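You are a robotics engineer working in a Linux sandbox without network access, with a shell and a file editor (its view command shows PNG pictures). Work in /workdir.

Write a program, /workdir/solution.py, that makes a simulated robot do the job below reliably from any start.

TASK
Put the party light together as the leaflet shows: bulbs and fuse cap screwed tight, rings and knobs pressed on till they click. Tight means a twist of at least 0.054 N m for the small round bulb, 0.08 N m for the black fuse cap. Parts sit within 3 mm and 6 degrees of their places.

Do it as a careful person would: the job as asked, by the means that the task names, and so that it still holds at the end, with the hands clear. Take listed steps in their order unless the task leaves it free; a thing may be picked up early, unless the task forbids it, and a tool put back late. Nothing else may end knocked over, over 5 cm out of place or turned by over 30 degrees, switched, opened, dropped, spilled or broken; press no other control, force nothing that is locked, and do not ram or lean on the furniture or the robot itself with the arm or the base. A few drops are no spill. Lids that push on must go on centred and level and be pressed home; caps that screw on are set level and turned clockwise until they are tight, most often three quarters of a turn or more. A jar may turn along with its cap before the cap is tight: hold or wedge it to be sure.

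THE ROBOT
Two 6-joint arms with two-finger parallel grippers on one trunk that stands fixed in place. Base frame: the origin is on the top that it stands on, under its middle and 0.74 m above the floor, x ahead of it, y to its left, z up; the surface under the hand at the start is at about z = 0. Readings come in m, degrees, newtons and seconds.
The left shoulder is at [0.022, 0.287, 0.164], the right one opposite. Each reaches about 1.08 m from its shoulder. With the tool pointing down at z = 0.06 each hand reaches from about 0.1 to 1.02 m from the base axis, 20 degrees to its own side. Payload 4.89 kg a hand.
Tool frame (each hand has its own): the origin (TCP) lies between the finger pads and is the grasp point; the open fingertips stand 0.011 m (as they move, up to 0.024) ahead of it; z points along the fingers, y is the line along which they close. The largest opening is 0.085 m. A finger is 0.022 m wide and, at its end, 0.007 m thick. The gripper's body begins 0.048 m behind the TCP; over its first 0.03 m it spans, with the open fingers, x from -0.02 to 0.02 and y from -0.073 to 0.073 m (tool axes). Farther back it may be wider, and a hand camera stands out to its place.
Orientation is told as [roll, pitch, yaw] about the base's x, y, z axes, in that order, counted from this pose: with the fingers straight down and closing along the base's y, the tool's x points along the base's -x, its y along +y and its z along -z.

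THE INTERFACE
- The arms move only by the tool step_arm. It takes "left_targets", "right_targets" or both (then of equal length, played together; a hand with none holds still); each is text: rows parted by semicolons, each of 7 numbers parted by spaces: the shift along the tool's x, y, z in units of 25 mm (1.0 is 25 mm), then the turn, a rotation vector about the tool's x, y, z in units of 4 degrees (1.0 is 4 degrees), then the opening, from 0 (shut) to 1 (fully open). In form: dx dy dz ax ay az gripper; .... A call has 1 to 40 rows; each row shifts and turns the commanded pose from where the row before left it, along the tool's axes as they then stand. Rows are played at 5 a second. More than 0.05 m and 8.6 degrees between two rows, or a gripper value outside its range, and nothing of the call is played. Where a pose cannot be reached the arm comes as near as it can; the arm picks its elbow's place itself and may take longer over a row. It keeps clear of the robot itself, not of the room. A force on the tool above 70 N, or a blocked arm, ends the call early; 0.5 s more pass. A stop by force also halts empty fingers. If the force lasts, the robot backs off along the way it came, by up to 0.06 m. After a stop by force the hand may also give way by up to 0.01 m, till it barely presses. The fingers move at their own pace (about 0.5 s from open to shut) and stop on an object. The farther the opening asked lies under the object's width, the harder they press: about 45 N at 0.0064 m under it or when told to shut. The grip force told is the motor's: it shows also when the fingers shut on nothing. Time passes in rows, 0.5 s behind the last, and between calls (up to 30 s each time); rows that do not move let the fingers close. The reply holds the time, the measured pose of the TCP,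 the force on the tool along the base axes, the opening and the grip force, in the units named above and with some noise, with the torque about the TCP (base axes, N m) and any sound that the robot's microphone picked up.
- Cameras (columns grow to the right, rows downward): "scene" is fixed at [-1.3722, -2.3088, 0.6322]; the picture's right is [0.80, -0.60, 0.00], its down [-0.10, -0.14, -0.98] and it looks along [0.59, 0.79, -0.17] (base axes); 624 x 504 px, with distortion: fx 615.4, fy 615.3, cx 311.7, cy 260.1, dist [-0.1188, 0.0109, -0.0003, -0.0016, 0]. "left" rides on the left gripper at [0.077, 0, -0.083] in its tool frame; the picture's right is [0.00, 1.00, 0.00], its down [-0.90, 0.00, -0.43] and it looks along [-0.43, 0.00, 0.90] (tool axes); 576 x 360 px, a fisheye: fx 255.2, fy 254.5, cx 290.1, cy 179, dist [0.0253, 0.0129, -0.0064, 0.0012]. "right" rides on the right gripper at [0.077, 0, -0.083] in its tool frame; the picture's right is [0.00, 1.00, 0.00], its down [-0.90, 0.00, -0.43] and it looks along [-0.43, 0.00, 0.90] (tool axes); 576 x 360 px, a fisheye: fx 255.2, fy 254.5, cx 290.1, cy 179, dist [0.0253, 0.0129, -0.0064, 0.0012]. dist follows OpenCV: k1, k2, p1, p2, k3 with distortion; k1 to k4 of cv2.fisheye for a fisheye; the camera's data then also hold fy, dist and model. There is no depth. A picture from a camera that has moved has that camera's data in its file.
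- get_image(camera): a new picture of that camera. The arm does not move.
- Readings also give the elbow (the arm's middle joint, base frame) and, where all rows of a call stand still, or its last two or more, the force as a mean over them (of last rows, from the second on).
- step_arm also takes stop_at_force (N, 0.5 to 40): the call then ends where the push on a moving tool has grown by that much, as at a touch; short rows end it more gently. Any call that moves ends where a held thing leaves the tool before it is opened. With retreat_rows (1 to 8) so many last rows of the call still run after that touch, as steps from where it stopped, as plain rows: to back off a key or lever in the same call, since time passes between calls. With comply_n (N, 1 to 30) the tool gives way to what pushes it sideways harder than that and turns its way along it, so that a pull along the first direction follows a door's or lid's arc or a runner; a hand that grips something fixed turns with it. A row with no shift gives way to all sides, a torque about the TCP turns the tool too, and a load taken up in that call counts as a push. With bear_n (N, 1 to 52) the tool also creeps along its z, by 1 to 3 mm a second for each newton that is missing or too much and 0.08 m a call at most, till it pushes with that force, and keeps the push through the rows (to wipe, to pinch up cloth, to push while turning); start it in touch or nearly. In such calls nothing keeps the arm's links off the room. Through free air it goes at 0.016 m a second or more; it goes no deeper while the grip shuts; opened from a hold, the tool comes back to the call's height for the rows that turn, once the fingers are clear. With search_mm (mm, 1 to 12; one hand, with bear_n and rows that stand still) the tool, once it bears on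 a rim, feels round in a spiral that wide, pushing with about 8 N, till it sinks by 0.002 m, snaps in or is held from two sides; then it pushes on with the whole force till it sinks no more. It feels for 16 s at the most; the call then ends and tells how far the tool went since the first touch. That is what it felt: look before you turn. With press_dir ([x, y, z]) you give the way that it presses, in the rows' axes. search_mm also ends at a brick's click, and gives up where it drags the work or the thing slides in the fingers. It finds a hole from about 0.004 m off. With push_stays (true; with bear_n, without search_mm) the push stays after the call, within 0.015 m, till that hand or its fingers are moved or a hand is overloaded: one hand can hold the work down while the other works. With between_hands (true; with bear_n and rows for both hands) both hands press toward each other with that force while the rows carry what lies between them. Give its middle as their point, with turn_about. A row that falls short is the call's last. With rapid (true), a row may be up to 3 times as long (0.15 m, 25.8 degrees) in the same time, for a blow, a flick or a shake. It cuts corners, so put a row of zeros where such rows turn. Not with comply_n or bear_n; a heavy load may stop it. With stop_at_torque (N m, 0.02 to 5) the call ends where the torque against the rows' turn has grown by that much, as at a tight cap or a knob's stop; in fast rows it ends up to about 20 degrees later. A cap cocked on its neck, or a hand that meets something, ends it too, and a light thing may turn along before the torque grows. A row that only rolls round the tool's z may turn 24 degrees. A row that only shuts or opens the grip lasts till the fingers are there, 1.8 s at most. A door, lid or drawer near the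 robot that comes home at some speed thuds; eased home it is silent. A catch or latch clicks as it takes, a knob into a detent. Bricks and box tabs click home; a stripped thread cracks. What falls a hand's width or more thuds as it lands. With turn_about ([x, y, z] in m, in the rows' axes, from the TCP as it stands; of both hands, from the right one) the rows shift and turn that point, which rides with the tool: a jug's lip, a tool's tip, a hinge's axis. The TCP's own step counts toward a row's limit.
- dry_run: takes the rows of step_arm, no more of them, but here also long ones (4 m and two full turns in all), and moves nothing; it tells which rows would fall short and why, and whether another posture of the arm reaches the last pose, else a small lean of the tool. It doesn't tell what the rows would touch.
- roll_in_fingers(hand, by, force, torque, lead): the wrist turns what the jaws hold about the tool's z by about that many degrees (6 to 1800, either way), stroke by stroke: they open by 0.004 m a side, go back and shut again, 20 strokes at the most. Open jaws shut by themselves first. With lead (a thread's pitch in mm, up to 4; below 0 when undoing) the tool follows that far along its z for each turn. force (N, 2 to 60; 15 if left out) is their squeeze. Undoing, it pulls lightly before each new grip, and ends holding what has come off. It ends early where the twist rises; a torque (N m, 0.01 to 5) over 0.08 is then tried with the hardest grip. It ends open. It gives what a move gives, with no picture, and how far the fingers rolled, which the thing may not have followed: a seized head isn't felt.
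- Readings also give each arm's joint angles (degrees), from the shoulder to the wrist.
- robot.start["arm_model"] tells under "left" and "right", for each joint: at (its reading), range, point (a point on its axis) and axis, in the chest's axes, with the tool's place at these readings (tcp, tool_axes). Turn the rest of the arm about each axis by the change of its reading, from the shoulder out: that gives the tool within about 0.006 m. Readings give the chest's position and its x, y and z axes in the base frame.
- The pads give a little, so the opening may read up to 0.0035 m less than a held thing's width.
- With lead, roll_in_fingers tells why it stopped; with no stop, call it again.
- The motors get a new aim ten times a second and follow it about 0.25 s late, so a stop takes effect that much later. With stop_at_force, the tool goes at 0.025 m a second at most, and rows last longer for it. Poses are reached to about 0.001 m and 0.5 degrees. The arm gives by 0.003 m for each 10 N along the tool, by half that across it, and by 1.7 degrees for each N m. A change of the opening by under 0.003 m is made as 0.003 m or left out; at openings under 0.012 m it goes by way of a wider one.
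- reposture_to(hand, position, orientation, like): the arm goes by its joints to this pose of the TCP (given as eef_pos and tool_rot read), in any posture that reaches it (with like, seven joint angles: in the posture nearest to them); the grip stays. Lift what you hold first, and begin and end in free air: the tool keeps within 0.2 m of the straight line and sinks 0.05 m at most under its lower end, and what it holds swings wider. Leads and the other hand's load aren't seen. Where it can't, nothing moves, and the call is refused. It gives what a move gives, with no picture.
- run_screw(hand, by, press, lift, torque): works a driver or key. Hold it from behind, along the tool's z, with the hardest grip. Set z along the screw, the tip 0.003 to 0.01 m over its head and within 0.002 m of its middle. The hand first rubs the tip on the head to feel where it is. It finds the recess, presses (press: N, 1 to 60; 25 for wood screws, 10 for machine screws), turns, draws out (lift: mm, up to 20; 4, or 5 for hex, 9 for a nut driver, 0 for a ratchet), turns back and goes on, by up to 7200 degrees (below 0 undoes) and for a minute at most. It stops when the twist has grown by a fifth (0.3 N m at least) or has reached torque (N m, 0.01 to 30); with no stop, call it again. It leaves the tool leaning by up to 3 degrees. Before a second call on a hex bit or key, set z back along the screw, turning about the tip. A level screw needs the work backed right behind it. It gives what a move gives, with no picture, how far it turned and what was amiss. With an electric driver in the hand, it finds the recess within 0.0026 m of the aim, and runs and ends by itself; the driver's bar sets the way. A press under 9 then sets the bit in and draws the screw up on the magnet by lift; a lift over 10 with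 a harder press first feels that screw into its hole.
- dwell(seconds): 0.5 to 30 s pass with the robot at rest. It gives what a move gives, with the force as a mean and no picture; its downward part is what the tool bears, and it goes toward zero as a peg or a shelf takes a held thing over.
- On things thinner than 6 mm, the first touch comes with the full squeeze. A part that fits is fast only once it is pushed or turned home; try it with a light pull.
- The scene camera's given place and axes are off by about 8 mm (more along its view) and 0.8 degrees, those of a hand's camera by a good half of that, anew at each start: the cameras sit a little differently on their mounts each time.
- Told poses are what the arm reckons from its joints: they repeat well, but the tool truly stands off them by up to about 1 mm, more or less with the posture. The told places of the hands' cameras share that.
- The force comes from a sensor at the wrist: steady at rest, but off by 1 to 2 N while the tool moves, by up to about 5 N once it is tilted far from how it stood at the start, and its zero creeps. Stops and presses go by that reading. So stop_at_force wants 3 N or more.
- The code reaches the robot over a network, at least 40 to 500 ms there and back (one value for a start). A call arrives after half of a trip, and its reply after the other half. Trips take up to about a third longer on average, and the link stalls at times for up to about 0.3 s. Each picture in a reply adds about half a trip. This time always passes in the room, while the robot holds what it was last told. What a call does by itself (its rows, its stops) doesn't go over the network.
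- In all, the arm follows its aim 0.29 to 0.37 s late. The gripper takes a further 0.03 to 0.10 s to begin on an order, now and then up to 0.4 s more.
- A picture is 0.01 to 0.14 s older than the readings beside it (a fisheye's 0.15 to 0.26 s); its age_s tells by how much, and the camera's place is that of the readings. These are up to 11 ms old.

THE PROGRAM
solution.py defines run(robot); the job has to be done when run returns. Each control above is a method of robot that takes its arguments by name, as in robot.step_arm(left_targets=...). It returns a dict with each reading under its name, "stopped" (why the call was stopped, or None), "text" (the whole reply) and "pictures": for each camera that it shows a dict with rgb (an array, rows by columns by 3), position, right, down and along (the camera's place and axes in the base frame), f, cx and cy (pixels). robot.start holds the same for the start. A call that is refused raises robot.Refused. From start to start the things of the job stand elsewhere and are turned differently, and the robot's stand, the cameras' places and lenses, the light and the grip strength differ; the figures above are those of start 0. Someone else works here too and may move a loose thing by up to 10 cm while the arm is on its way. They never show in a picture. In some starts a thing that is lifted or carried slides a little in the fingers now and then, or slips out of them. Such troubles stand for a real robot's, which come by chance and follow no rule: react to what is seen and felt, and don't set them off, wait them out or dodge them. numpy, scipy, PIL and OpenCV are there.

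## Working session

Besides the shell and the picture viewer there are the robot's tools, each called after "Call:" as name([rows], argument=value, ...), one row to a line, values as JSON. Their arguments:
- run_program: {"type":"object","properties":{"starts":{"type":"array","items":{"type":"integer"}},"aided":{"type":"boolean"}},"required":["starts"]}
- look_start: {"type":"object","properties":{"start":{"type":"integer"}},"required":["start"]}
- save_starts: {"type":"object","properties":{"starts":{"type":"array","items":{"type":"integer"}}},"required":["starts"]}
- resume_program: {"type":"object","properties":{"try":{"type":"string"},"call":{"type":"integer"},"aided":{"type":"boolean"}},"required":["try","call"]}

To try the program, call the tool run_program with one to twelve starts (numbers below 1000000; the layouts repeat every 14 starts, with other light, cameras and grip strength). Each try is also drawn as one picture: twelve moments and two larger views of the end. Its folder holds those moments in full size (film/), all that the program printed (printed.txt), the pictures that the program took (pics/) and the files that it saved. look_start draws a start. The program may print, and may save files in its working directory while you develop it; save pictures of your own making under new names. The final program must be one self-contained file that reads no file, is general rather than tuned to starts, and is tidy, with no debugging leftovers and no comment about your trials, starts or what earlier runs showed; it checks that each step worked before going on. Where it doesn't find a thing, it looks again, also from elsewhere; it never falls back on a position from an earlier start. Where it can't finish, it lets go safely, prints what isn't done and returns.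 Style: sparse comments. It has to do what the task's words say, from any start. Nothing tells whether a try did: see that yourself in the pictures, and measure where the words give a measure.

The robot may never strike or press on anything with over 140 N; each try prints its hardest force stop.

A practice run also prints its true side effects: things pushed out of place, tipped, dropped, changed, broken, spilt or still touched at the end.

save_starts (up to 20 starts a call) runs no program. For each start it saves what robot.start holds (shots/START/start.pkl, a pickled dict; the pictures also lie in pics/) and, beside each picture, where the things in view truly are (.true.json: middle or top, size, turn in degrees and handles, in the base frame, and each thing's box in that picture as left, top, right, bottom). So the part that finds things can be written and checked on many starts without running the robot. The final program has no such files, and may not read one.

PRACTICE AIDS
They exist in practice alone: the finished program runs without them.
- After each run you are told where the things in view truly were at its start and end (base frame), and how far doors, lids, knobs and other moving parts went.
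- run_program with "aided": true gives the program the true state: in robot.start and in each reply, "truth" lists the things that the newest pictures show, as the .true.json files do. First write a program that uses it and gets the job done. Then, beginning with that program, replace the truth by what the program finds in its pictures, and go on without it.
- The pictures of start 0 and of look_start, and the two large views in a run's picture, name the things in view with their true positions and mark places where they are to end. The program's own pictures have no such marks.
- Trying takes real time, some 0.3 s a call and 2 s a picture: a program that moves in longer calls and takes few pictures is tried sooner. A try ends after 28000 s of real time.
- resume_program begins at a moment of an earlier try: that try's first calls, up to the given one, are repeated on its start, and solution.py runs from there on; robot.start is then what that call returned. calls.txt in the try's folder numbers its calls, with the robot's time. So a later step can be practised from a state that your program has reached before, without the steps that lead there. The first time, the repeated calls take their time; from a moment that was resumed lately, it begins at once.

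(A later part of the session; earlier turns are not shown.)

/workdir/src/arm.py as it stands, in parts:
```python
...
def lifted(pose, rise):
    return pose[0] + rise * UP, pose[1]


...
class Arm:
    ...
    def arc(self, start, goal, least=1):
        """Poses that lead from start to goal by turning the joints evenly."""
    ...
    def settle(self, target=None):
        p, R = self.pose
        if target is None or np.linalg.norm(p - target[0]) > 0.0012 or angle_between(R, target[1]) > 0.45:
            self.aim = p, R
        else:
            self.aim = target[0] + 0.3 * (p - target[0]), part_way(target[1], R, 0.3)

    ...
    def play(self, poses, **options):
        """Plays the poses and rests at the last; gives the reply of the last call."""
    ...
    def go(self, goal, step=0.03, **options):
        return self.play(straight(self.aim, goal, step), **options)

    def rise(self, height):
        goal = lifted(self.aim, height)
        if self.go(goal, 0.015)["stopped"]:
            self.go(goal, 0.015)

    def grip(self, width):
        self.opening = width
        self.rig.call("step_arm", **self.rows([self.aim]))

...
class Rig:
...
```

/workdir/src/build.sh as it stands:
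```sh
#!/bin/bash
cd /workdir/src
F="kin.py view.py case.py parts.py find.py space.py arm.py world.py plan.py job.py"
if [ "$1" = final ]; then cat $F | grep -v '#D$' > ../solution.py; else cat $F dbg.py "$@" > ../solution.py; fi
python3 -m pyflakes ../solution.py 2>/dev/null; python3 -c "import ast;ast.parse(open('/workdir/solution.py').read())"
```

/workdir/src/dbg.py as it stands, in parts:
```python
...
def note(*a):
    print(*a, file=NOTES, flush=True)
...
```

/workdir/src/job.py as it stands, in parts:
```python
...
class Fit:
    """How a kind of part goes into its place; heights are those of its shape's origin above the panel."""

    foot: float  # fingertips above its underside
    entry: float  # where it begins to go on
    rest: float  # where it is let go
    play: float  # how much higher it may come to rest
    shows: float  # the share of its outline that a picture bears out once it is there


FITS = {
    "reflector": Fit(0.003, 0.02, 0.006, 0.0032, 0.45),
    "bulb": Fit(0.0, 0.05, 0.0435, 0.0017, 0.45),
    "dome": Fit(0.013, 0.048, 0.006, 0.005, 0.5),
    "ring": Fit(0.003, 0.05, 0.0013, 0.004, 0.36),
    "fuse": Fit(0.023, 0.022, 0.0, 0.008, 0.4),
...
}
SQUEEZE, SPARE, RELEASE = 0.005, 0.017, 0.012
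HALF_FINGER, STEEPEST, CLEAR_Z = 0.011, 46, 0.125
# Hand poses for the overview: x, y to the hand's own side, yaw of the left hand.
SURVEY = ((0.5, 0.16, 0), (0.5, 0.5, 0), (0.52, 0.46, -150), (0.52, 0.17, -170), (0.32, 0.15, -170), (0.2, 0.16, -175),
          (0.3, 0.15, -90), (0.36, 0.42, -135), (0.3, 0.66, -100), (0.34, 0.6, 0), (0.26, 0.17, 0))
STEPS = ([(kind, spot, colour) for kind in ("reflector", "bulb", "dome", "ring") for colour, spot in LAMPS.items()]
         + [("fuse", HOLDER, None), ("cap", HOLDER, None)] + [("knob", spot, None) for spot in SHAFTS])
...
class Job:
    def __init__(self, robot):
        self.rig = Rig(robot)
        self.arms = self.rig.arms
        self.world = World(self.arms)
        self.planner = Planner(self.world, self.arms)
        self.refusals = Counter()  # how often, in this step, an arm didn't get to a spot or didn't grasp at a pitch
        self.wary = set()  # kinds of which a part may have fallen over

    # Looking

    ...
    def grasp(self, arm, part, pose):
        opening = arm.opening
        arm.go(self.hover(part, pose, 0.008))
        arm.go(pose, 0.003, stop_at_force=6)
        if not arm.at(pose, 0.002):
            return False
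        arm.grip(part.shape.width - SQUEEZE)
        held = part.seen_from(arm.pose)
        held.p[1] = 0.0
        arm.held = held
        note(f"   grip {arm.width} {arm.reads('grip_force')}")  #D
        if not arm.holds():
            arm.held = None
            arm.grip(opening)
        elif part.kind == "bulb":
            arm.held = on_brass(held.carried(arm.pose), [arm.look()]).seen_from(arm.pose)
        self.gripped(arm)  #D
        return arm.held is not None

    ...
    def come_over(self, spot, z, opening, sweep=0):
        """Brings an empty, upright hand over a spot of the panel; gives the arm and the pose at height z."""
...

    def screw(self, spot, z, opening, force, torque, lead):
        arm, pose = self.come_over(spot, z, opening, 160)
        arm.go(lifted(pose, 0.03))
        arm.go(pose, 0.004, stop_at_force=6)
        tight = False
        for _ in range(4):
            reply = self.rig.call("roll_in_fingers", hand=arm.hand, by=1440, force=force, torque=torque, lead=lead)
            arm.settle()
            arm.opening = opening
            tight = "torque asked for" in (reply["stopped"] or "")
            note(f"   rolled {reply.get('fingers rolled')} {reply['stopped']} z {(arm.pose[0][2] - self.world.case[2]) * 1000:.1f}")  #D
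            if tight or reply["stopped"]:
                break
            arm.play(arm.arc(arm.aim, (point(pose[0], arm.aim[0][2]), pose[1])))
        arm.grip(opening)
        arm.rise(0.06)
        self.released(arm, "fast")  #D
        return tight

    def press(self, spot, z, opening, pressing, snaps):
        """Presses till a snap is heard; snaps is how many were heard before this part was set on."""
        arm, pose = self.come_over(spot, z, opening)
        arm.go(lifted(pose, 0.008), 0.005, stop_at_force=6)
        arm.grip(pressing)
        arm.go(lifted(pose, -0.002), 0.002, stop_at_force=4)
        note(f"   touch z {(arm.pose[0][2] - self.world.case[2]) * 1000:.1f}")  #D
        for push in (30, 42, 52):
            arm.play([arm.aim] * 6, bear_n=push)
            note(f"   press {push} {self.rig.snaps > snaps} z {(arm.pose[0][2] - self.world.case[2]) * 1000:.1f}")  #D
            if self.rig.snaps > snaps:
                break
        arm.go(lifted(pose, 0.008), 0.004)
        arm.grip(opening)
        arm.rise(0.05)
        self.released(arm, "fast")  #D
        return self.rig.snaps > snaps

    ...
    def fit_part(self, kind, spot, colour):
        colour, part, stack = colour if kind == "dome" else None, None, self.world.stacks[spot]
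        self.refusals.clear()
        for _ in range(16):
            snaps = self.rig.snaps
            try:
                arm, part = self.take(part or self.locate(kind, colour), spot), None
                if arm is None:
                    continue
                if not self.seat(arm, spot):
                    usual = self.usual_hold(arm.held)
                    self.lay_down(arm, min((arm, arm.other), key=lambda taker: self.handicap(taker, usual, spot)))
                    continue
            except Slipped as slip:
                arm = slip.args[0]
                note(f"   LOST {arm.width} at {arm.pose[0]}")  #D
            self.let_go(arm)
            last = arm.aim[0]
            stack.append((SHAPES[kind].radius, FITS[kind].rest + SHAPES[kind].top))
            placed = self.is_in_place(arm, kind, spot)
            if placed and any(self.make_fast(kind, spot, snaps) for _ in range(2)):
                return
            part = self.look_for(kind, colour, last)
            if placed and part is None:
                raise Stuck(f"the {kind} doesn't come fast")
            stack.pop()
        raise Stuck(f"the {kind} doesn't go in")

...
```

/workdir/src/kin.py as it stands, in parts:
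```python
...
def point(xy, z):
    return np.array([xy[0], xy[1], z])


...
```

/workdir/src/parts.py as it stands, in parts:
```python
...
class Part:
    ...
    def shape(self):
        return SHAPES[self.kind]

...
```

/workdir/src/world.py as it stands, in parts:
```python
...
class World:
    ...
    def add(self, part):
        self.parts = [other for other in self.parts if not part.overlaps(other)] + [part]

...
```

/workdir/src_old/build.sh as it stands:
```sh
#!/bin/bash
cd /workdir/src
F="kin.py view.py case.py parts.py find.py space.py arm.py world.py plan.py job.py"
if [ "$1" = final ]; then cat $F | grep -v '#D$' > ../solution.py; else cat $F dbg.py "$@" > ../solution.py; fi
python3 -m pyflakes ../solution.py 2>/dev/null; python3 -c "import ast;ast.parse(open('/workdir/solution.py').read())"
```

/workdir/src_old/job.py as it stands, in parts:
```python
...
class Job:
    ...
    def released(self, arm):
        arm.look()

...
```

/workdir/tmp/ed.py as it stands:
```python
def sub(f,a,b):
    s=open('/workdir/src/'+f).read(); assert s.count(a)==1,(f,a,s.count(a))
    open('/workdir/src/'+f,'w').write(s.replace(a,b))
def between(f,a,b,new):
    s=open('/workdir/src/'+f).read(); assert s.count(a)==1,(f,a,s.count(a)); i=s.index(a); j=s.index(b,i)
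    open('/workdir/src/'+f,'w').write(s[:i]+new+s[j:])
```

Call:
run_program(starts=[168,140], aided=true)

```text
start 168: the program ran to its end; ended at 697 s after 392 calls; force stops 0; side effects: none; picture: runs/035_start168/film.png
truly, at the start (base frame, m): party light case middle [0.353, -0.007, 0.039], turned -91.0 degrees; lamp reflector middle [0.296, 0.43, 0.007], turned -86.0 degrees; red lamp dome middle [0.013, 0.198, 0.026], turned -86.0 degrees; lamp reflector middle [0.151, 0.114, 0.007], turned 126.0 degrees; yellow lamp dome middle [0.398, 0.278, 0.026], turned -11.0 degrees; lamp reflector middle [0.222, 0.222, 0.007], turned -121.0 degrees; green lamp dome middle [0.193, 0.348, 0.026], turned -37.0 degrees; lamp reflector middle [0.348, 0.359, 0.007], turned 133.0 degrees; blue lamp dome middle [0.311, 0.266, 0.026], turned 170.0 degrees; cartridge fuse middle [0.228, -0.436, 0.021], turned -90.0 degrees; small round bulb middle [0.218, -0.045, 0.01], turned -107.0 degrees; chrome dome ring middle [0.162, 0.036, 0.007], turned -94.0 degrees; small round bulb middle [0.348, -0.246, 0.01], turned -153.0 degrees; chrome dome ring middle [0.043, -0.301, 0.007], turned 172.0 degrees; small round bulb middle [0.146, -0.526, 0.01], turned 56.0 degrees; chrome dome ring middle [0.358, -0.503, 0.007], turned -80.0 degrees
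truly, at the end (base frame, m): party light case middle [0.353, -0.007, 0.039], turned -91.0 degrees; lamp reflector middle [0.296, 0.43, 0.007], turned -86.0 degrees; red lamp dome middle [0.013, 0.198, 0.026], turned -86.0 degrees; lamp reflector middle [0.149, 0.09, 0.007], turned 138.0 degrees; yellow lamp dome middle [0.398, 0.278, 0.026], turned -11.0 degrees; lamp reflector middle [0.151, 0.01, 0.007], turned -121.0 degrees; green lamp dome middle [0.193, 0.348, 0.026], turned -37.0 degrees; lamp reflector middle [0.348, 0.359, 0.007], turned 133.0 degrees; blue lamp dome middle [0.311, 0.266, 0.026], turned 170.0 degrees; small round bulb middle [0.218, -0.045, 0.01], turned -107.0 degrees; small round bulb middle [0.348, -0.246, 0.01], turned -153.0 degrees; chrome dome ring middle [0.043, -0.301, 0.007], turned 172.0 degrees; small round bulb middle [0.146, -0.526, 0.01], turned 56.0 degrees; chrome dome ring middle [0.358, -0.503, 0.007], turned -80.0 degrees; small round bulb middle [0.157, -0.326, 0.01], turned 144.0 degrees; chrome dome ring middle [0.119, -0.078, 0.007], turned -45.0 degrees

start 140: the program ran to its end; ended at 706 s after 413 calls; force stops 0; side effects: none; picture: runs/035_start140/film.png
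truly, at the start (base frame, m): party light case middle [0.353, -0.007, 0.039], turned -91.0 degrees; lamp reflector middle [0.296, 0.43, 0.007], turned -86.0 degrees; red lamp dome middle [0.013, 0.198, 0.026], turned -86.0 degrees; lamp reflector middle [0.151, 0.114, 0.007], turned 126.0 degrees; yellow lamp dome middle [0.398, 0.278, 0.026], turned -11.0 degrees; lamp reflector middle [0.222, 0.222, 0.007], turned -121.0 degrees; green lamp dome middle [0.193, 0.348, 0.026], turned -37.0 degrees; lamp reflector middle [0.348, 0.359, 0.007], turned 133.0 degrees; blue lamp dome middle [0.311, 0.266, 0.026], turned 170.0 degrees; cartridge fuse middle [0.228, -0.436, 0.021], turned -90.0 degrees; small round bulb middle [0.218, -0.045, 0.01], turned -107.0 degrees; chrome dome ring middle [0.162, 0.036, 0.007], turned -94.0 degrees; small round bulb middle [0.348, -0.246, 0.01], turned -153.0 degrees; chrome dome ring middle [0.358, -0.503, 0.007], turned -81.0 degrees; small round bulb middle [0.157, -0.326, 0.01], turned 144.0 degrees; chrome dome ring middle [0.119, -0.078, 0.007], turned -45.0 degrees
truly, at the end (base frame, m): party light case middle [0.353, -0.007, 0.039], turned -91.0 degrees; lamp reflector middle [0.296, 0.43, 0.007], turned -86.0 degrees; red lamp dome middle [0.013, 0.198, 0.026], turned -86.0 degrees; lamp reflector middle [0.151, 0.089, 0.007], turned 107.0 degrees; yellow lamp dome middle [0.398, 0.278, 0.026], turned -11.0 degrees; lamp reflector middle [0.222, 0.222, 0.007], turned -121.0 degrees; green lamp dome middle [0.193, 0.348, 0.026], turned -37.0 degrees; lamp reflector middle [0.348, 0.359, 0.007], turned 133.0 degrees; blue lamp dome middle [0.311, 0.266, 0.026], turned 170.0 degrees; cartridge fuse middle [0.228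, -0.436, 0.021], turned -90.0 degrees; small round bulb middle [0.218, -0.045, 0.01], turned -107.0 degrees; chrome dome ring middle [0.151, -0.17, 0.007], turned -110.0 degrees; small round bulb middle [0.348, -0.246, 0.01], turned -153.0 degrees; chrome dome ring middle [0.043, -0.301, 0.007], turned 172.0 degrees; small round bulb middle [0.145, -0.526, 0.01], turned 56.0 degrees; chrome dome ring middle [0.358, -0.503, 0.007], turned -81.0 degrees
```

```bash
cd /workdir; for f in runs/035*/notes.txt; do grep '^==\|^take\|  grip\|TRUE grip\|TRUE hand\|LOST\|Trace' $f | sed 's/take [a-z]* \[.*\]//; s/TRUE //; s/  */ /g' | awk '/^==/{print s; s=""} {s=s" "$0} END{print s}' | cut -c1-170; done
```

```text
 == ring sq 0.005 want 40  right (-135, 40)  grip 0.0588 18.7  grip [ 0.6 -1. -0.1] tilt 0  hand [-0. -0.9 0.4] tilt 0
 == ring sq 0.009 want 40  right (-150, 40)  grip 0.0588 38.9  grip [ 0.4 -0.4 -0.3] tilt 0  hand [ 0.3 -0.5 -0.3] tilt 0
 == ring sq 0.005 want 40  right (-150, 40)  grip 0.0588 16.6  grip [-0.1 -0.3 -0.7] tilt 0  hand [ 0.1 -0.9 -0.8] tilt 0
 == ring sq 0.009 want 40  right (-150, 40)  grip 0.0588 37.5  grip [ 0.2 -0.6 -0.5] tilt 0  hand [-0.2 -0.9 -0.2] tilt 0
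 == ring sq 0.005 want 48  left (-120, 48)  grip 0.0585 16.9  grip [ 0.5 0.1 -0.2] tilt 0  hand [0.7 0.4 0.3] tilt 0
 == ring sq 0.009 want 48  left (-150, 48)  grip 0.0585 34.1  grip [0.8 0.3 0.2] tilt 0  hand [0.8 0.4 0.8] tilt 0
 == ring sq 0.005 want 33  left (-135, 33)  grip 0.0588 19.6  grip [-0.1 0.5 -0.6] tilt 0  hand [0.4 0.4 0.1] tilt 1
 == ring sq 0.009 want 33  right (105, 33)  grip 0.0591 39.2  grip [ 0.3 -0.3 -0.4] tilt 0  hand [ 0.2 0.2 -0.2] tilt 0
 == reflector sq 0.005 want 40  left (-45, 40)  grip 0.0372 22.3  grip [-0.3 -0.7 -0.2] tilt 0  hand [-0.3 0.2 0. ] tilt 0
 == reflector sq 0.009 want 40  left (-60, 40)  grip 0.0372 39.7  grip [-0.2 -0.3 -0.2] tilt 0  hand [ 0.1 -0.4 -0.2] tilt 0
 == reflector sq 0.005 want 40  left (-60, 40)  grip 0.0372 20.8  grip [-0.1 0.4 -0.1] tilt 0  hand [-0.1 -0.2 0.1] tilt 0
 == reflector sq 0.009 want 40  left (-60, 40)  grip 0.0372 39.5  grip [-0.1 -0.1 -0.1] tilt 0  hand [-0.5 0.2 -0.7] tilt 0
 == reflector sq 0.005 want 48  left (-60, 48)  grip 0.0372 19.9  grip [-0.3 -0. -0.4] tilt 0  hand [ 0.4 -0.4 0.3] tilt 0
 == reflector sq 0.009 want 48  left (-60, 48)  grip 0.0372 38.5  grip [-0.4 -0.4 -0.5] tilt 0  hand [-0.3 -0.3 -0.8] tilt 0
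 == reflector sq 0.005 want 33  left (-60, 33)  grip 0.0372 19.3  grip [-0.3 -0.1 -0.2] tilt 0  hand [-0.5 0. -0.1] tilt 0
 == reflector sq 0.009 want 33  left (-60, 33)  grip 0.0372 39.3  grip [-0.4 0.2 -0.2] tilt 0  hand [-0.3 -0.5 -0.3] tilt 0

 == ring sq 0.005 want 40  right (-135, 40)  grip 0.0588 24.6  grip [ 0.4 -0.2 -0.3] tilt 0  hand [ 0.9 -0. 0.6] tilt 0
 == ring sq 0.009 want 40  right (-150, 40)  grip 0.0588 49.4  grip [ 0.5 -0.5 -0.2] tilt 0  hand [ 0.4 -0.4 -0.2] tilt 0
 == ring sq 0.005 want 40  right (-150, 40)  grip 0.0588 29.2  grip [ 0.8 -0.4 0. ] tilt 0  hand [0.9 0.1 0.5] tilt 0
 == ring sq 0.009 want 40  right (-150, 40)  grip 0.0588 49.9  grip [ 0.4 -0.1 -0.3] tilt 0  hand [ 0.8 -0.1 0.1] tilt 0
 == ring sq 0.005 want 48  left (-120, 48)  grip 0.0584 24.6  grip [0.7 0.8 0. ] tilt 0  hand [ 0.5 -0.4 0.7] tilt 0
 == ring sq 0.009 want 48  left (-150, 48)  grip 0.0584 49.5  grip [1. 0.3 0.4] tilt 0  hand [-0.3 -0.1 0.5] tilt 0
 == ring sq 0.005 want 33  left (-135, 33)  grip 0.0588 29.2  grip [-0.4 -0.1 -0.8] tilt 0  hand [-0.4 -0.3 -0.7] tilt 0
 == ring sq 0.009 want 33  left (-120, 33)  grip 0.0588 50.1  grip [ 0. -0.5 -0.6] tilt 0  hand [-0.3 -0.5 -0.8] tilt 0
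 == reflector sq 0.005 want 40  left (-105, 40)  grip 0.0372 33.1  grip [-0.3 0.5 -0.3] tilt 0  hand [ 0. -0.3 -0.2] tilt 0
 == reflector sq 0.009 want 40  left (-90, 40)  grip 0.0372 50.2  grip [-0.1 -0.6 -0.1] tilt 0  hand [ 1.3 -0.4 0.3] tilt 0
 == reflector sq 0.005 want 40  left (-90, 40)  grip 0.0372 29.4  grip [0.4 0.3 0.3] tilt 0  hand [ 0.6 -0.7 0.4] tilt 0
 == reflector sq 0.009 want 40  left (-90, 40)  grip 0.0372 49.5  grip [0.1 0. 0.1] tilt 0  hand [ 0.3 -0.1 -0.3] tilt 0
 == reflector sq 0.005 want 48  left (-90, 48)  grip 0.0372 28.9  grip [-0.1 -0.4 -0.1] tilt 0  hand [-0.1 -0.7 -0.3] tilt 0
 == reflector sq 0.009 want 48  left (-90, 48)
 == reflector sq 0.005 want 33  left (-120, 33)  grip 0.0379 30.6  grip [0.5 0.2 0.3] tilt 0  hand [-0.1 0.7 0.1] tilt 0
 == reflector sq 0.009 want 33  left (-120, 33)  grip 0.0379 50.2  grip [-0. -0.3 -0. ] tilt 0  hand [0. 0.4 0.4] tilt 0
```

```bash
cd /workdir; for f in runs/0[123]*/notes.txt; do grep -q "^STEPS\[:\]\|def _slip\|opening + \|def drop" $(dirname $f)/solution.py && L=lab || L=full; awk -v f="$(basename $(dirname $f)) $L" '/^==/{st=$2" "$3} /^take/{t=$0; seat=0} /  seat/{seat=1} /LOST/{print f, st, "seat" seat, $0, "|", t}' $f; done | grep full | sed 's/  */ /g' | cut -c1-170 | tail -30; grep -h -m2 -A16 "roll_in_fingers" runs/032_start161/log.txt | grep -v "^left_\|^right_\|^chest" | cut -c1-200 | head -12;  grep -h -i "rolled\|strokes" runs/032_start161/log.txt | head -4
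```

```text
022_start114 full ring blue seat1 LOST 0.0541 at [ 0.473 -0.5564 0.1926] | take ring [ 0.472 -0.556 0. ] right (-105, 0)
022_start124 full dome blue seat1 LOST 0.0404 at [0.4147 0.4113 0.162 ] | take blue dome [0.43 0.467 0. ] left (30, 0)
## 164 roll_in_fingers {'hand': 'left', 'by': 1440, 'force': 15, 'torque': 0.1, 'lead': 2.5}
time: 487.5
--
## 203 roll_in_fingers {'hand': 'right', 'by': 1440, 'force': 15, 'torque': 0.1, 'lead': 2.5}
time: 643.7
fingers rolled: 1084.0
strokes: 8
fingers rolled: 1060.0
strokes: 7
```

```bash
cd /workdir; grep -c "LOST" runs/0[12][0-9]*/notes.txt runs/03*/notes.txt 2>/dev/null | grep -v ":0" | tr '\n' ' '; echo; grep -h "LOST" runs/01*/notes.txt runs/02[0-3]*/notes.txt runs/028*/notes.txt runs/03*/notes.txt| sed 's/  */ /g' | tr '\n' ';' | cut -c1-1500; echo; grep -h "left the\|leaves the\|slid\|thud" runs/028*/notes.txt runs/03[12]*/notes.txt | cut -c1-200 | head
```

```text
runs/022_start114/notes.txt:1 runs/022_start124/notes.txt:1 runs/027_start127/notes.txt:6 runs/027_start128/notes.txt:6 runs/027_start129/notes.txt:7 runs/027_start132/notes.txt:6 runs/027_start134/notes.txt:6 runs/027_start135/notes.txt:6 runs/030_start140/notes.txt:1 runs/030_start146/notes.txt:1 
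 LOST 0.0541 at [ 0.473 -0.5564 0.1926]; LOST 0.0404 at [0.4147 0.4113 0.162 ]; LOST 0.056 at [ 0.3832 -0.1498 0.0998]; LOST 0.0544 at [ 0.442 -0.1152 0.0543];

   [473 step] stopped in row 5 (right hand): the held thing left the tool; the commanded pose is now the measured one
   [379 step] stopped in row 2 (right hand): the held thing left the tool; the commanded pose is now the measured one
   [408 step] stopped in row 2 (right hand): the held thing left the tool; the commanded pose is now the measured one
   [393 step] stopped in row 3 (right hand): the held thing left the tool; the commanded pose is now the measured one
   [423 step] stopped in row 2 (right hand): the held thing left the tool; the commanded pose is now the measured one
   [452 step] stopped in row 3 (right hand): the held thing left the tool; the commanded pose is now the measured one
   [397 step] stopped in row 3 (right hand): the held thing left the tool; the commanded pose is now the measured one
   [426 step] stopped in row 3 (right hand): the held thing left the tool; the commanded pose is now the measured one
   [455 step] stopped in row 3 (right hand): the held thing left the tool; the commanded pose is now the measured one
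   [484 step] stopped in row 3 (right hand): the held thing left the tool; the commanded pose is now the measured one
```

```bash
cd /workdir; grep -c "held thing left" runs/028*/notes.txt runs/03[12]*/notes.txt | grep -v ":0" | tr '\n' ' '; echo; f=$(grep -l "held thing left" runs/032*/notes.txt | head -1); grep -v "   dry" $f | grep -B9 -A4 -m2 "held thing left" | cut -c1-150; n=$(grep -m1 "held thing left" $f | grep -o '\[[0-9]*' | head -1 | tr -dc 0-9); awk "/^## $((n-2)) /,/^## $((n+2)) /" ${f%notes.txt}log.txt | grep "^##\|right_eef\|right_grip\|stopped\|right_wrist" | cut -c1-60,90-200
```

```text
runs/028_start140/notes.txt:1 runs/028_start141/notes.txt:2 runs/028_start142/notes.txt:3 runs/028_start144/notes.txt:4 runs/028_start145/notes.txt:3 runs/031_start147/notes.txt:1 runs/031_start148/notes.txt:4 runs/031_start149/notes.txt:4 runs/031_start150/notes.txt:3 runs/031_start151/notes.txt:2 runs/031_start152/notes.txt:3 runs/031_start153/notes.txt:1 runs/031_start157/notes.txt:4 runs/031_start160/notes.txt:2 runs/032_start161/notes.txt:3 runs/032_start162/notes.txt:2 runs/032_start163/notes.txt:3 runs/032_start164/notes.txt:4 runs/032_start165/notes.txt:4 runs/032_start166/notes.txt:3 runs/032_start167/notes.txt:2 runs/032_start168/notes.txt:2 runs/032_start169/notes.txt:4 runs/032_start170/notes.txt:4 runs/032_start172/notes.txt:4 runs/032_start173/notes.txt:2 
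   down -0.2 [-0.2  0.1  1.3]
   pic 108 is_in_place
   seen [0.6 0.3] 0.52
   pic 109 sight
   case [-0.1 -0.2  0.3  0.1] 0.97
   [377 step] stopped in row 7 (right hand): the force on the tool changed by as much as was asked; the commanded pose now lies on the row's line, as 
   touch z 35.0
   [378 step] heard: snap
   press 30 True z 33.9
   [379 step] stopped in row 3 (right hand): the held thing left the tool; the commanded pose is now the measured one
== ring yellow t=1233.7 call 381
take ring [ 0.25 -0.44  0.  ] right (-165, -15)
   pic 110 take
   glance [(array([-0.7,  0.2]), np.float64(0.75))]
--
   down 1.6 [ 0.8 -0.6  0.5]
   pic 114 is_in_place
   seen [0.9 0.9] 0.52
   pic 115 sight
   case [ 0.2 -0.2  0.5  0. ] 0.96
   [405 step] stopped in row 7 (right hand): the force on the tool changed by as much as was asked; the commanded pose now lies on the row's line, as 
   touch z 35.1
   [406 step] heard: snap
   press 30 True z 33.6
   [407 step] stopped in row 3 (right hand): the held thing left the tool; the commanded pose is now the measured one
== ring green t=1295.5 call 409
take ring [ 0.535 -0.378  0.   ] right (-135, 0)
   pic 116 take
   glance [(array([-0.3, -0.3]), np.float64(0.78))]
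## 377 step_arm {'right_targets': '8824;0.00000 0.00000 0.00.58824', 'stop_at_force': 4}
right_eef_pos: [0.4051, -0.0371, 0.093]
right_wrist_force: [0.8, 0.4, 1.2]
right_gripper_width: 0.0503
right_grip_force: 0.1
stopped in row 7 (right hand): the force on the tool changed commanded pose now lies on the row's line, as far along as the tool got
## 378 step_arm {'right_targets': '8824;0.00000 0.00000 0.00.58824', 'bear_n': 30}
right_eef_pos: [0.4058, -0.036, 0.0919]
right_wrist_force: [-3.8, -0.1, 31.6]
right_gripper_width: 0.0496
right_grip_force: 8.5
## 379 step_arm {'right_targets': '8824;0.00000 0.00000 0.00.58824'}
right_eef_pos: [0.4055, -0.0366, 0.0924]
right_wrist_force: [1.2, 1.3, 2.8]
right_gripper_width: 0.0471
right_grip_force: 0.1
stopped in row 3 (right hand): the held thing left the tool;e measured one
## 380 step_arm {'right_targets': '0.00000 0.00000 0.00000 01'}
right_eef_pos: [0.4052, -0.0368, 0.0921]
right_wrist_force: [0.5, 0.2, 0.2]
right_gripper_width: 0.0623
right_grip_force: 0.1
## 381 step_arm {'right_targets': '2941;0.00000 0.00000 0.00.72941'}
```

```bash
cd /workdir/src; grep -n "SQUEEZE" *.py | grep -v "^x\|^lab"; PYTHONPATH=../tmp python3 - <<'E'
from ed import *
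sub('job.py','''    shows: float  # the share of its outline that a picture bears out once it is there
''','''    shows: float  # the share of its outline that a picture bears out once it is there
    squeeze: float = 0.005  # how far under its width the jaws are told to go
''')
sub('job.py','Fit(0.003, 0.05, 0.0013, 0.004, 0.36)','Fit(0.003, 0.05, 0.0013, 0.004, 0.36, 0.008)')
sub('job.py','SQUEEZE, SPARE, RELEASE = 0.005, 0.017, 0.012','SPARE, RELEASE = 0.017, 0.012')
sub('job.py','part.shape.width - SQUEEZE','part.shape.width - FITS[part.kind].squeeze')
between('job.py','    def screw(self','    def press(self','''    def screw(self, spot, z, opening, force, torque, lead):
        """Turns till the twist rises; a part that binds before it has run down its thread is backed off and begun anew."""
        arm, pose = self.come_over(spot, z, opening, 160)
        arm.go(lifted(pose, 0.03))
        arm.go(pose, 0.004, stop_at_force=6)

        def roll(by, **limit):
            reply = self.rig.call("roll_in_fingers", hand=arm.hand, by=by, force=force, lead=np.sign(by) * lead, **limit)
            arm.settle()
            arm.opening = opening
            note(f"   rolled {reply.get('fingers rolled')} {reply['stopped']} z {(arm.pose[0][2] - self.world.case[2]) * 1000:.1f}")  #D
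            return abs(reply["fingers rolled"]), reply["stopped"] or ""

        for _ in range(5):
            rolled, stop = roll(1440, torque=torque)
            self.turned += rolled
            tight = "torque asked for" in stop
            if tight and self.turned < THREAD:
                roll(-self.turned - 120)
                self.turned, tight = 0, False
            elif stop:
                break
            arm.grip(opening)
            arm.play(arm.arc(arm.aim, (point(pose[0], arm.aim[0][2]), pose[1])))
        arm.grip(opening)
        arm.rise(0.06)
        self.released(arm, "fast")  #D
        return tight

''')
sub('job.py','''HALF_FINGER, STEEPEST, CLEAR_Z = 0.011, 46, 0.125
''','''HALF_FINGER, STEEPEST, CLEAR_Z = 0.011, 46, 0.125
THREAD = 720  # degrees that a bulb or the cap goes at least before it is home
''')
sub('job.py','''        self.wary = set()  # kinds of which a part may have fallen over
''','''        self.wary = set()  # kinds of which a part may have fallen over
        self.turned = 0  # degrees that the part in work has been screwed in
''')
sub('job.py','''            snaps = self.rig.snaps
            try:''','''            snaps, self.turned = self.rig.snaps, 0
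            try:''')
E
sed -i 's/ - SQUEEZE/ - FITS[arm.held.kind].squeeze/' lab.py
cat > x5.py <<'E'

STEPS[:] = [s for s in STEPS if s[0] in ('reflector', 'bulb') and s[2] == 'green' or s[0] in ('fuse', 'cap')]
_call = Rig.call; FAKED = set()
def call(self, name, **kw):
    if name == 'roll_in_fingers' and STEP[0] not in FAKED:
        FAKED.add(STEP[0]); r = dict(_call(self, name, **{**kw, 'by': 200})); r['stopped'] = 'fake torque asked for'; return r
    return _call(self, name, **kw)
Rig.call = call
E
./build.sh x5.py; grep -h -A22 "roll_in_fingers" ../runs/032_start161/log.txt | grep "gripper_width" | head -4
```

```text
job.py:23:SQUEEZE, SPARE, RELEASE = 0.005, 0.017, 0.012
job.py:313:        arm.grip(part.shape.width - SQUEEZE)
left_gripper_width: 0.0344
right_gripper_width: 0.054
left_gripper_width: 0.0405
right_gripper_width: 0.0348
```

Call:
run_program(starts=[160,173], aided=true)

```text
start 160: the program ran to its end; ended at 1194 s after 475 calls; force stops 0; side effects: none; picture: runs/036_start160/film.png
truly, at the start (base frame, m): party light case middle [0.305, 0.14, 0.039], turned -90.0 degrees; lamp reflector middle [0.18, 0.184, 0.007], turned -155.0 degrees; red lamp dome middle [0.357, 0.407, 0.026], turned -106.0 degrees; yellow lamp dome middle [0.425, 0.506, 0.026], turned 27.0 degrees; lamp reflector middle [0.177, 0.109, 0.007], turned -65.0 degrees; green lamp dome middle [0.185, 0.508, 0.026], turned 95.0 degrees; lamp reflector middle [0.177, 0.423, 0.007], turned -144.0 degrees; blue lamp dome middle [0.326, 0.582, 0.026], turned 12.0 degrees; cartridge fuse middle [0.244, -0.279, 0.021], turned -104.0 degrees; small round bulb middle [0.178, 0.033, 0.01], turned -45.0 degrees; chrome dome ring middle [0.447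, 0.082, 0.007], turned 114.0 degrees; small round bulb middle [0.374, -0.155, 0.01], turned -108.0 degrees; chrome dome ring middle [0.383, -0.225, 0.007], turned -79.0 degrees; small round bulb middle [0.473, -0.207, 0.01], turned 135.0 degrees; chrome dome ring middle [0.444, -0.123, 0.007], turned 15.0 degrees; small round bulb middle [0.16, -0.32, 0.01], turned -121.0 degrees
truly, at the end (base frame, m): party light case middle [0.305, 0.14, 0.039], turned -90.0 degrees; lamp reflector middle [0.18, 0.184, 0.007], turned -155.0 degrees; red lamp dome middle [0.357, 0.407, 0.026], turned -106.0 degrees; lamp reflector middle [0.068, 0.305, 0.007], turned -91.0 degrees; yellow lamp dome middle [0.425, 0.506, 0.026], turned 27.0 degrees; lamp reflector middle [0.177, 0.109, 0.007], turned -65.0 degrees; green lamp dome middle [0.185, 0.508, 0.026], turned 95.0 degrees; lamp reflector middle [0.332, 0.096, 0.071], turned -29.0 degrees; blue lamp dome middle [0.326, 0.582, 0.026], turned 12.0 degrees; small round bulb middle [0.178, 0.033, 0.01], turned -45.0 degrees; chrome dome ring middle [0.447, 0.082, 0.007], turned 114.0 degrees; small round bulb middle [0.332, 0.096, 0.085], turned -159.0 degrees; chrome dome ring middle [0.383, -0.225, 0.007], turned -79.0 degrees; small round bulb middle [0.473, -0.207, 0.01], turned 135.0 degrees; chrome dome ring middle [0.444, -0.123, 0.007], turned 15.0 degrees; small round bulb middle [0.16, -0.32, 0.01], turned -121.0 degrees
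left 0 sim 1194.4 real 891

start 173: the program ran to its end; ended at 552 s after 205 calls; force stops 0; side effects: none; picture: runs/036_start173/film.png
truly, at the start (base frame, m): party light case middle [0.28, 0.13, 0.039], turned -90.0 degrees; lamp reflector middle [0.437, 0.265, 0.007], turned -152.0 degrees; red lamp dome middle [0.198, 0.539, 0.026], turned -125.0 degrees; lamp reflector middle [0.147, 0.317, 0.007], turned -18.0 degrees; yellow lamp dome middle [0.339, 0.424, 0.026], turned -147.0 degrees; lamp reflector middle [0.305, 0.557, 0.007], turned 101.0 degrees; green lamp dome middle [0.415, 0.666, 0.026], turned -145.0 degrees; lamp reflector middle [0.246, 0.66, 0.007], turned 172.0 degrees; blue lamp dome middle [0.426, 0.438, 0.026], turned 172.0 degrees; cartridge fuse middle [0.228, -0.33, 0.021], turned -94.0 degrees; small round bulb middle [0.356, -0.336, 0.01], turned -93.0 degrees; chrome dome ring middle [0.121, -0.098, 0.007], turned 103.0 degrees; chrome dome ring middle [0.346, -0.133, 0.007], turned -102.0 degrees; small round bulb middle [0.432, -0.31, 0.01], turned -114.0 degrees; chrome dome ring middle [0.095, 0.079, 0.007], turned -169.0 degrees; small round bulb middle [0.555, -0.225, 0.01], turned 9.0 degrees
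truly, at the end (base frame, m): party light case middle [0.279, 0.13, 0.039], turned -91.0 degrees; lamp reflector middle [0.437, 0.265, 0.007], turned -152.0 degrees; red lamp dome middle [0.198, 0.539, 0.026], turned -125.0 degrees; lamp reflector middle [0.147, 0.317, 0.007], turned -18.0 degrees; lamp reflector middle [0.306, 0.086, 0.071], turned 13.0 degrees; green lamp dome middle [0.415, 0.666, 0.026], turned -145.0 degrees; blue lamp dome middle [0.426, 0.438, 0.026], turned 172.0 degrees; cartridge fuse middle [0.232, -0.001, 0.074], turned 77.0 degrees; small round bulb middle [0.356, -0.336, 0.01], turned -93.0 degrees; chrome dome ring middle [0.121, -0.098, 0.007], turned 103.0 degrees; small round bulb middle [0.086, -0.007, 0.01], turned 113.0 degrees; chrome dome ring middle [0.346, -0.133, 0.007], turned -102.0 degrees; small round bulb middle [0.306, 0.086, 0.085], turned -172.0 degrees; chrome dome ring middle [0.095, 0.079, 0.007], turned -169.0 degrees; small round bulb middle [0.555, -0.225, 0.01], turned 9.0 degrees; chrome dome ring middle [0.468, -0.151, 0.007], turned 152.0 degrees
left 0 sim 552.3 real 460
```

```bash
cd /workdir; python3 tmp/summ.py 036 . 1500 all
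```

```text
# 036_start160
== reflector green t=123.7 call 58 take reflector [0.178 0.423 0.] right (-15, 33) grip [-0.4 0.5 -0.3] t0 SWUNG 45 [1. -1. 2.] lay down at [0.141 0.27 0.037] axis [-1. 0. 0.] tool [0.21 -0. -0.98] recognised reflector [0.151 0.27 0.019] [-1. 0. 0.] 0.49 take reflector [0.158 0.27 0.019] right (180, 0) grip [-0.2 -0. 0.7] t90 lay down at [0.143 0.27 0.026] axis [-1. -0. -0.] tool [-0. -0. -1.] recognised reflector [0.15 0.27 0.019] [-1. 0. 0.] 0.54 take reflector [0.157 0.27 0.019] right (180, 0) grip [-0.3 0.8 0.7] t90 lay down at [0.143 0.27 0.026] axis [-1. 0. -0.] tool [-0. 0. -1.] recognised reflector [0.15 0.272 0.019] [-1. 0.01 0.] 0.51 take reflector [0.157 0.272 0.019] right (0, 0) grip [-9.1 0.2 -0.3] t90 lay down at [0.143 0.27 0.026] axis [-1. -0. 0.] tool [0. 0. -1.] recognised reflector [0.14 0.268 0.019] [-1. -0.02 0.] 0.51 take reflector [0.147 0.268 0.019] right (180, 15) grip [-0.2 0.7 -0.4] t90 lay down at [0.163 0.27 0.028] axis [-1. -0. -0.] tool [-0.26 -0. -0.97] recognised reflector [0.15 0.249 0.019] [-1. -0.01 0.] 0.51 take reflector [0.157 0.25 0.019] right (0, 58) grip [-0.6 -0. 0.3] t90 seat (-15,) hand [0.3 0.3 -0.3] t1 down -0.1 seen [-0.8 0.1] 0.68 set [0.1 0.2 -0.] t0
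== bulb green t=808.9 call 249 take bulb [0.365 -0.154 0.012] right (0, 40) grip [-0.3 -0. 0.1] t77 seat (-15,) hand [0.3 0.5 0.6] t1 down 4.3 felt 0.2 seen [-1.4 -0.2] 0.63 set [-1.2 0. 0.] t0 rolled 200.0 fake torque asked for z 54.4 rolled -320.0 it has come off its thread and is still held z 61.5 rolled 1050.0 None z 54.7 rolled 18.0 T z 53.9 fast [-0.6 0.5 -8.] t0
== fuse None t=987.6 call 284 take fuse [0.244 -0.28 0.005] right (0, 12) block [-0.2 0. -2.8] 0.69 block [-1. 0.5 -12.4] 0.53 grip [-3. 0.9 -0.6] t1 seat (60,) hand [-3.5 -0.4 -0.8] t0 down 20.4 felt 0.1 seen [-0.3 -0.1] 0.68 set [0.4 0.8 -0.] t0
== cap None t=1026.3 call 304 take cap [0.102 -0.204 0.] left (-120, 0) seat (45,) down 0.9 seen [-0.5 0.2] 0.58 rolled 200.0 fake torque asked for z 49.0 rolled -260.0 it has come off its thread and is still held z 54.9 rolled 1088.0 T z 50.6
# 036_start173
== reflector green t=121.3 call 57 take reflector [0.304 0.558 0.] left (60, 0) grip [-0.5 -0.3 -0.] t0 seat (-30,) hand [-0.4 -0.2 0.2] t0 down 1.0 seen [-0.8 -0.6] 0.54 set [-0.6 0.2 -0.] t0
== bulb green t=169.2 call 77 take bulb [0.424 -0.306 0.012] left (0, 33) grip [0.3 0.1 0.5] t77 seat (0,) hand [0.8 -0.1 0.5] t1 down 0.4 seen [-0.2 -0.2] 0.63 set [-1.3 0.1 0.] t0 rolled 200.0 fake torque asked for z 54.1 rolled -300.0 it has come off its thread and is still held z 61.1 rolled 1048.0 T z 52.5 fast [-1.5 -0.4 -8.] t0
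== fuse None t=318.6 call 109 take fuse [0.227 -0.329 0.005] left (-150, 0) block [0.6 -0.5 1.2] 0.70 block [0.2 -0.2 1.3] 0.71 grip [0. -0.9 0.] t0 seat (45,) hand [-0.3 -0.1 -0.2] t0 down -0.5 seen [-0.6 -0.1] 0.53 set [0.1 0.3 -0.] t0
== cap None t=358.9 call 129 take cap [0.31 -0.244 0.] right (0, 0) seat (45,) down 1.1 seen [-0.2 0.7] 0.54 rolled 200.0 fake torque asked for z 49.0 rolled -320.0 it has come off its thread and is still held z 55.5 rolled 1060.0 None z 51.0 rolled 8.0 T z 51.2
```

```bash
cd /workdir; ls src tmp runs | head -120; cat src/build.sh; wc -l src/*.py
```

```text
runs:
002_start1
003_start9
004_start9
005_start9
006_start9
007_start9
008_start0
008_start1
008_start10
008_start11
008_start2
008_start3
008_start4
008_start5
008_start6
008_start7
008_start8
008_start9
009_start9
010_start9
011_start9
012_start9
013_start9
014_start9
015_start9
016_start9
017_start9
018_start9
019_start8
019_start9
020_start9
021_start112
021_start113
021_start114
021_start115
021_start117
021_start119
021_start124
021_start125
022_start112
022_start113
022_start114
022_start115
022_start117
022_start119
022_start124
022_start125
023_start112
024_start112
025_start114
026_start126
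026_start130
027_start127
027_start128
027_start129
027_start132
027_start134
027_start135
028_start140
028_start141
028_start142
028_start143
028_start144
028_start145
028_start146
030_start140
030_start141
030_start143
030_start146
031_start147
031_start148
031_start149
031_start150
031_start151
031_start152
031_start153
031_start157
031_start160
032_start161
032_start162
032_start163
032_start164
032_start165
032_start166
032_start167
032_start168
032_start169
032_start170
032_start172
032_start173
033_start150
033_start164
034_start164
035_start140
035_start168
036_start160
036_start173

src:
arm.py
build.sh
case.py
dbg.py
find.py
job.py
kin.py
lab.py
parts.py
plan.py
space.py
view.py
world.py
x0.py
x1.py
x2.py
x3.py
x4.py
x5.py

#!/bin/bash
cd /workdir/src
F="kin.py view.py case.py parts.py find.py space.py arm.py world.py plan.py job.py"
if [ "$1" = final ]; then cat $F | grep -v '#D$' > ../solution.py; else cat $F dbg.py "$@" > ../solution.py; fi
python3 -m pyflakes ../solution.py 2>/dev/null; python3 -c "import ast;ast.parse(open('/workdir/solution.py').read())"
  181 src/arm.py
  116 src/case.py
   65 src/dbg.py
  232 src/find.py
  568 src/job.py
  126 src/kin.py
   34 src/lab.py
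  160 src/parts.py
  130 src/plan.py
   51 src/space.py
  168 src/view.py
  135 src/world.py
   31 src/x0.py
   13 src/x1.py
    2 src/x2.py
   10 src/x3.py
   22 src/x4.py
    8 src/x5.py
 2052 total
```

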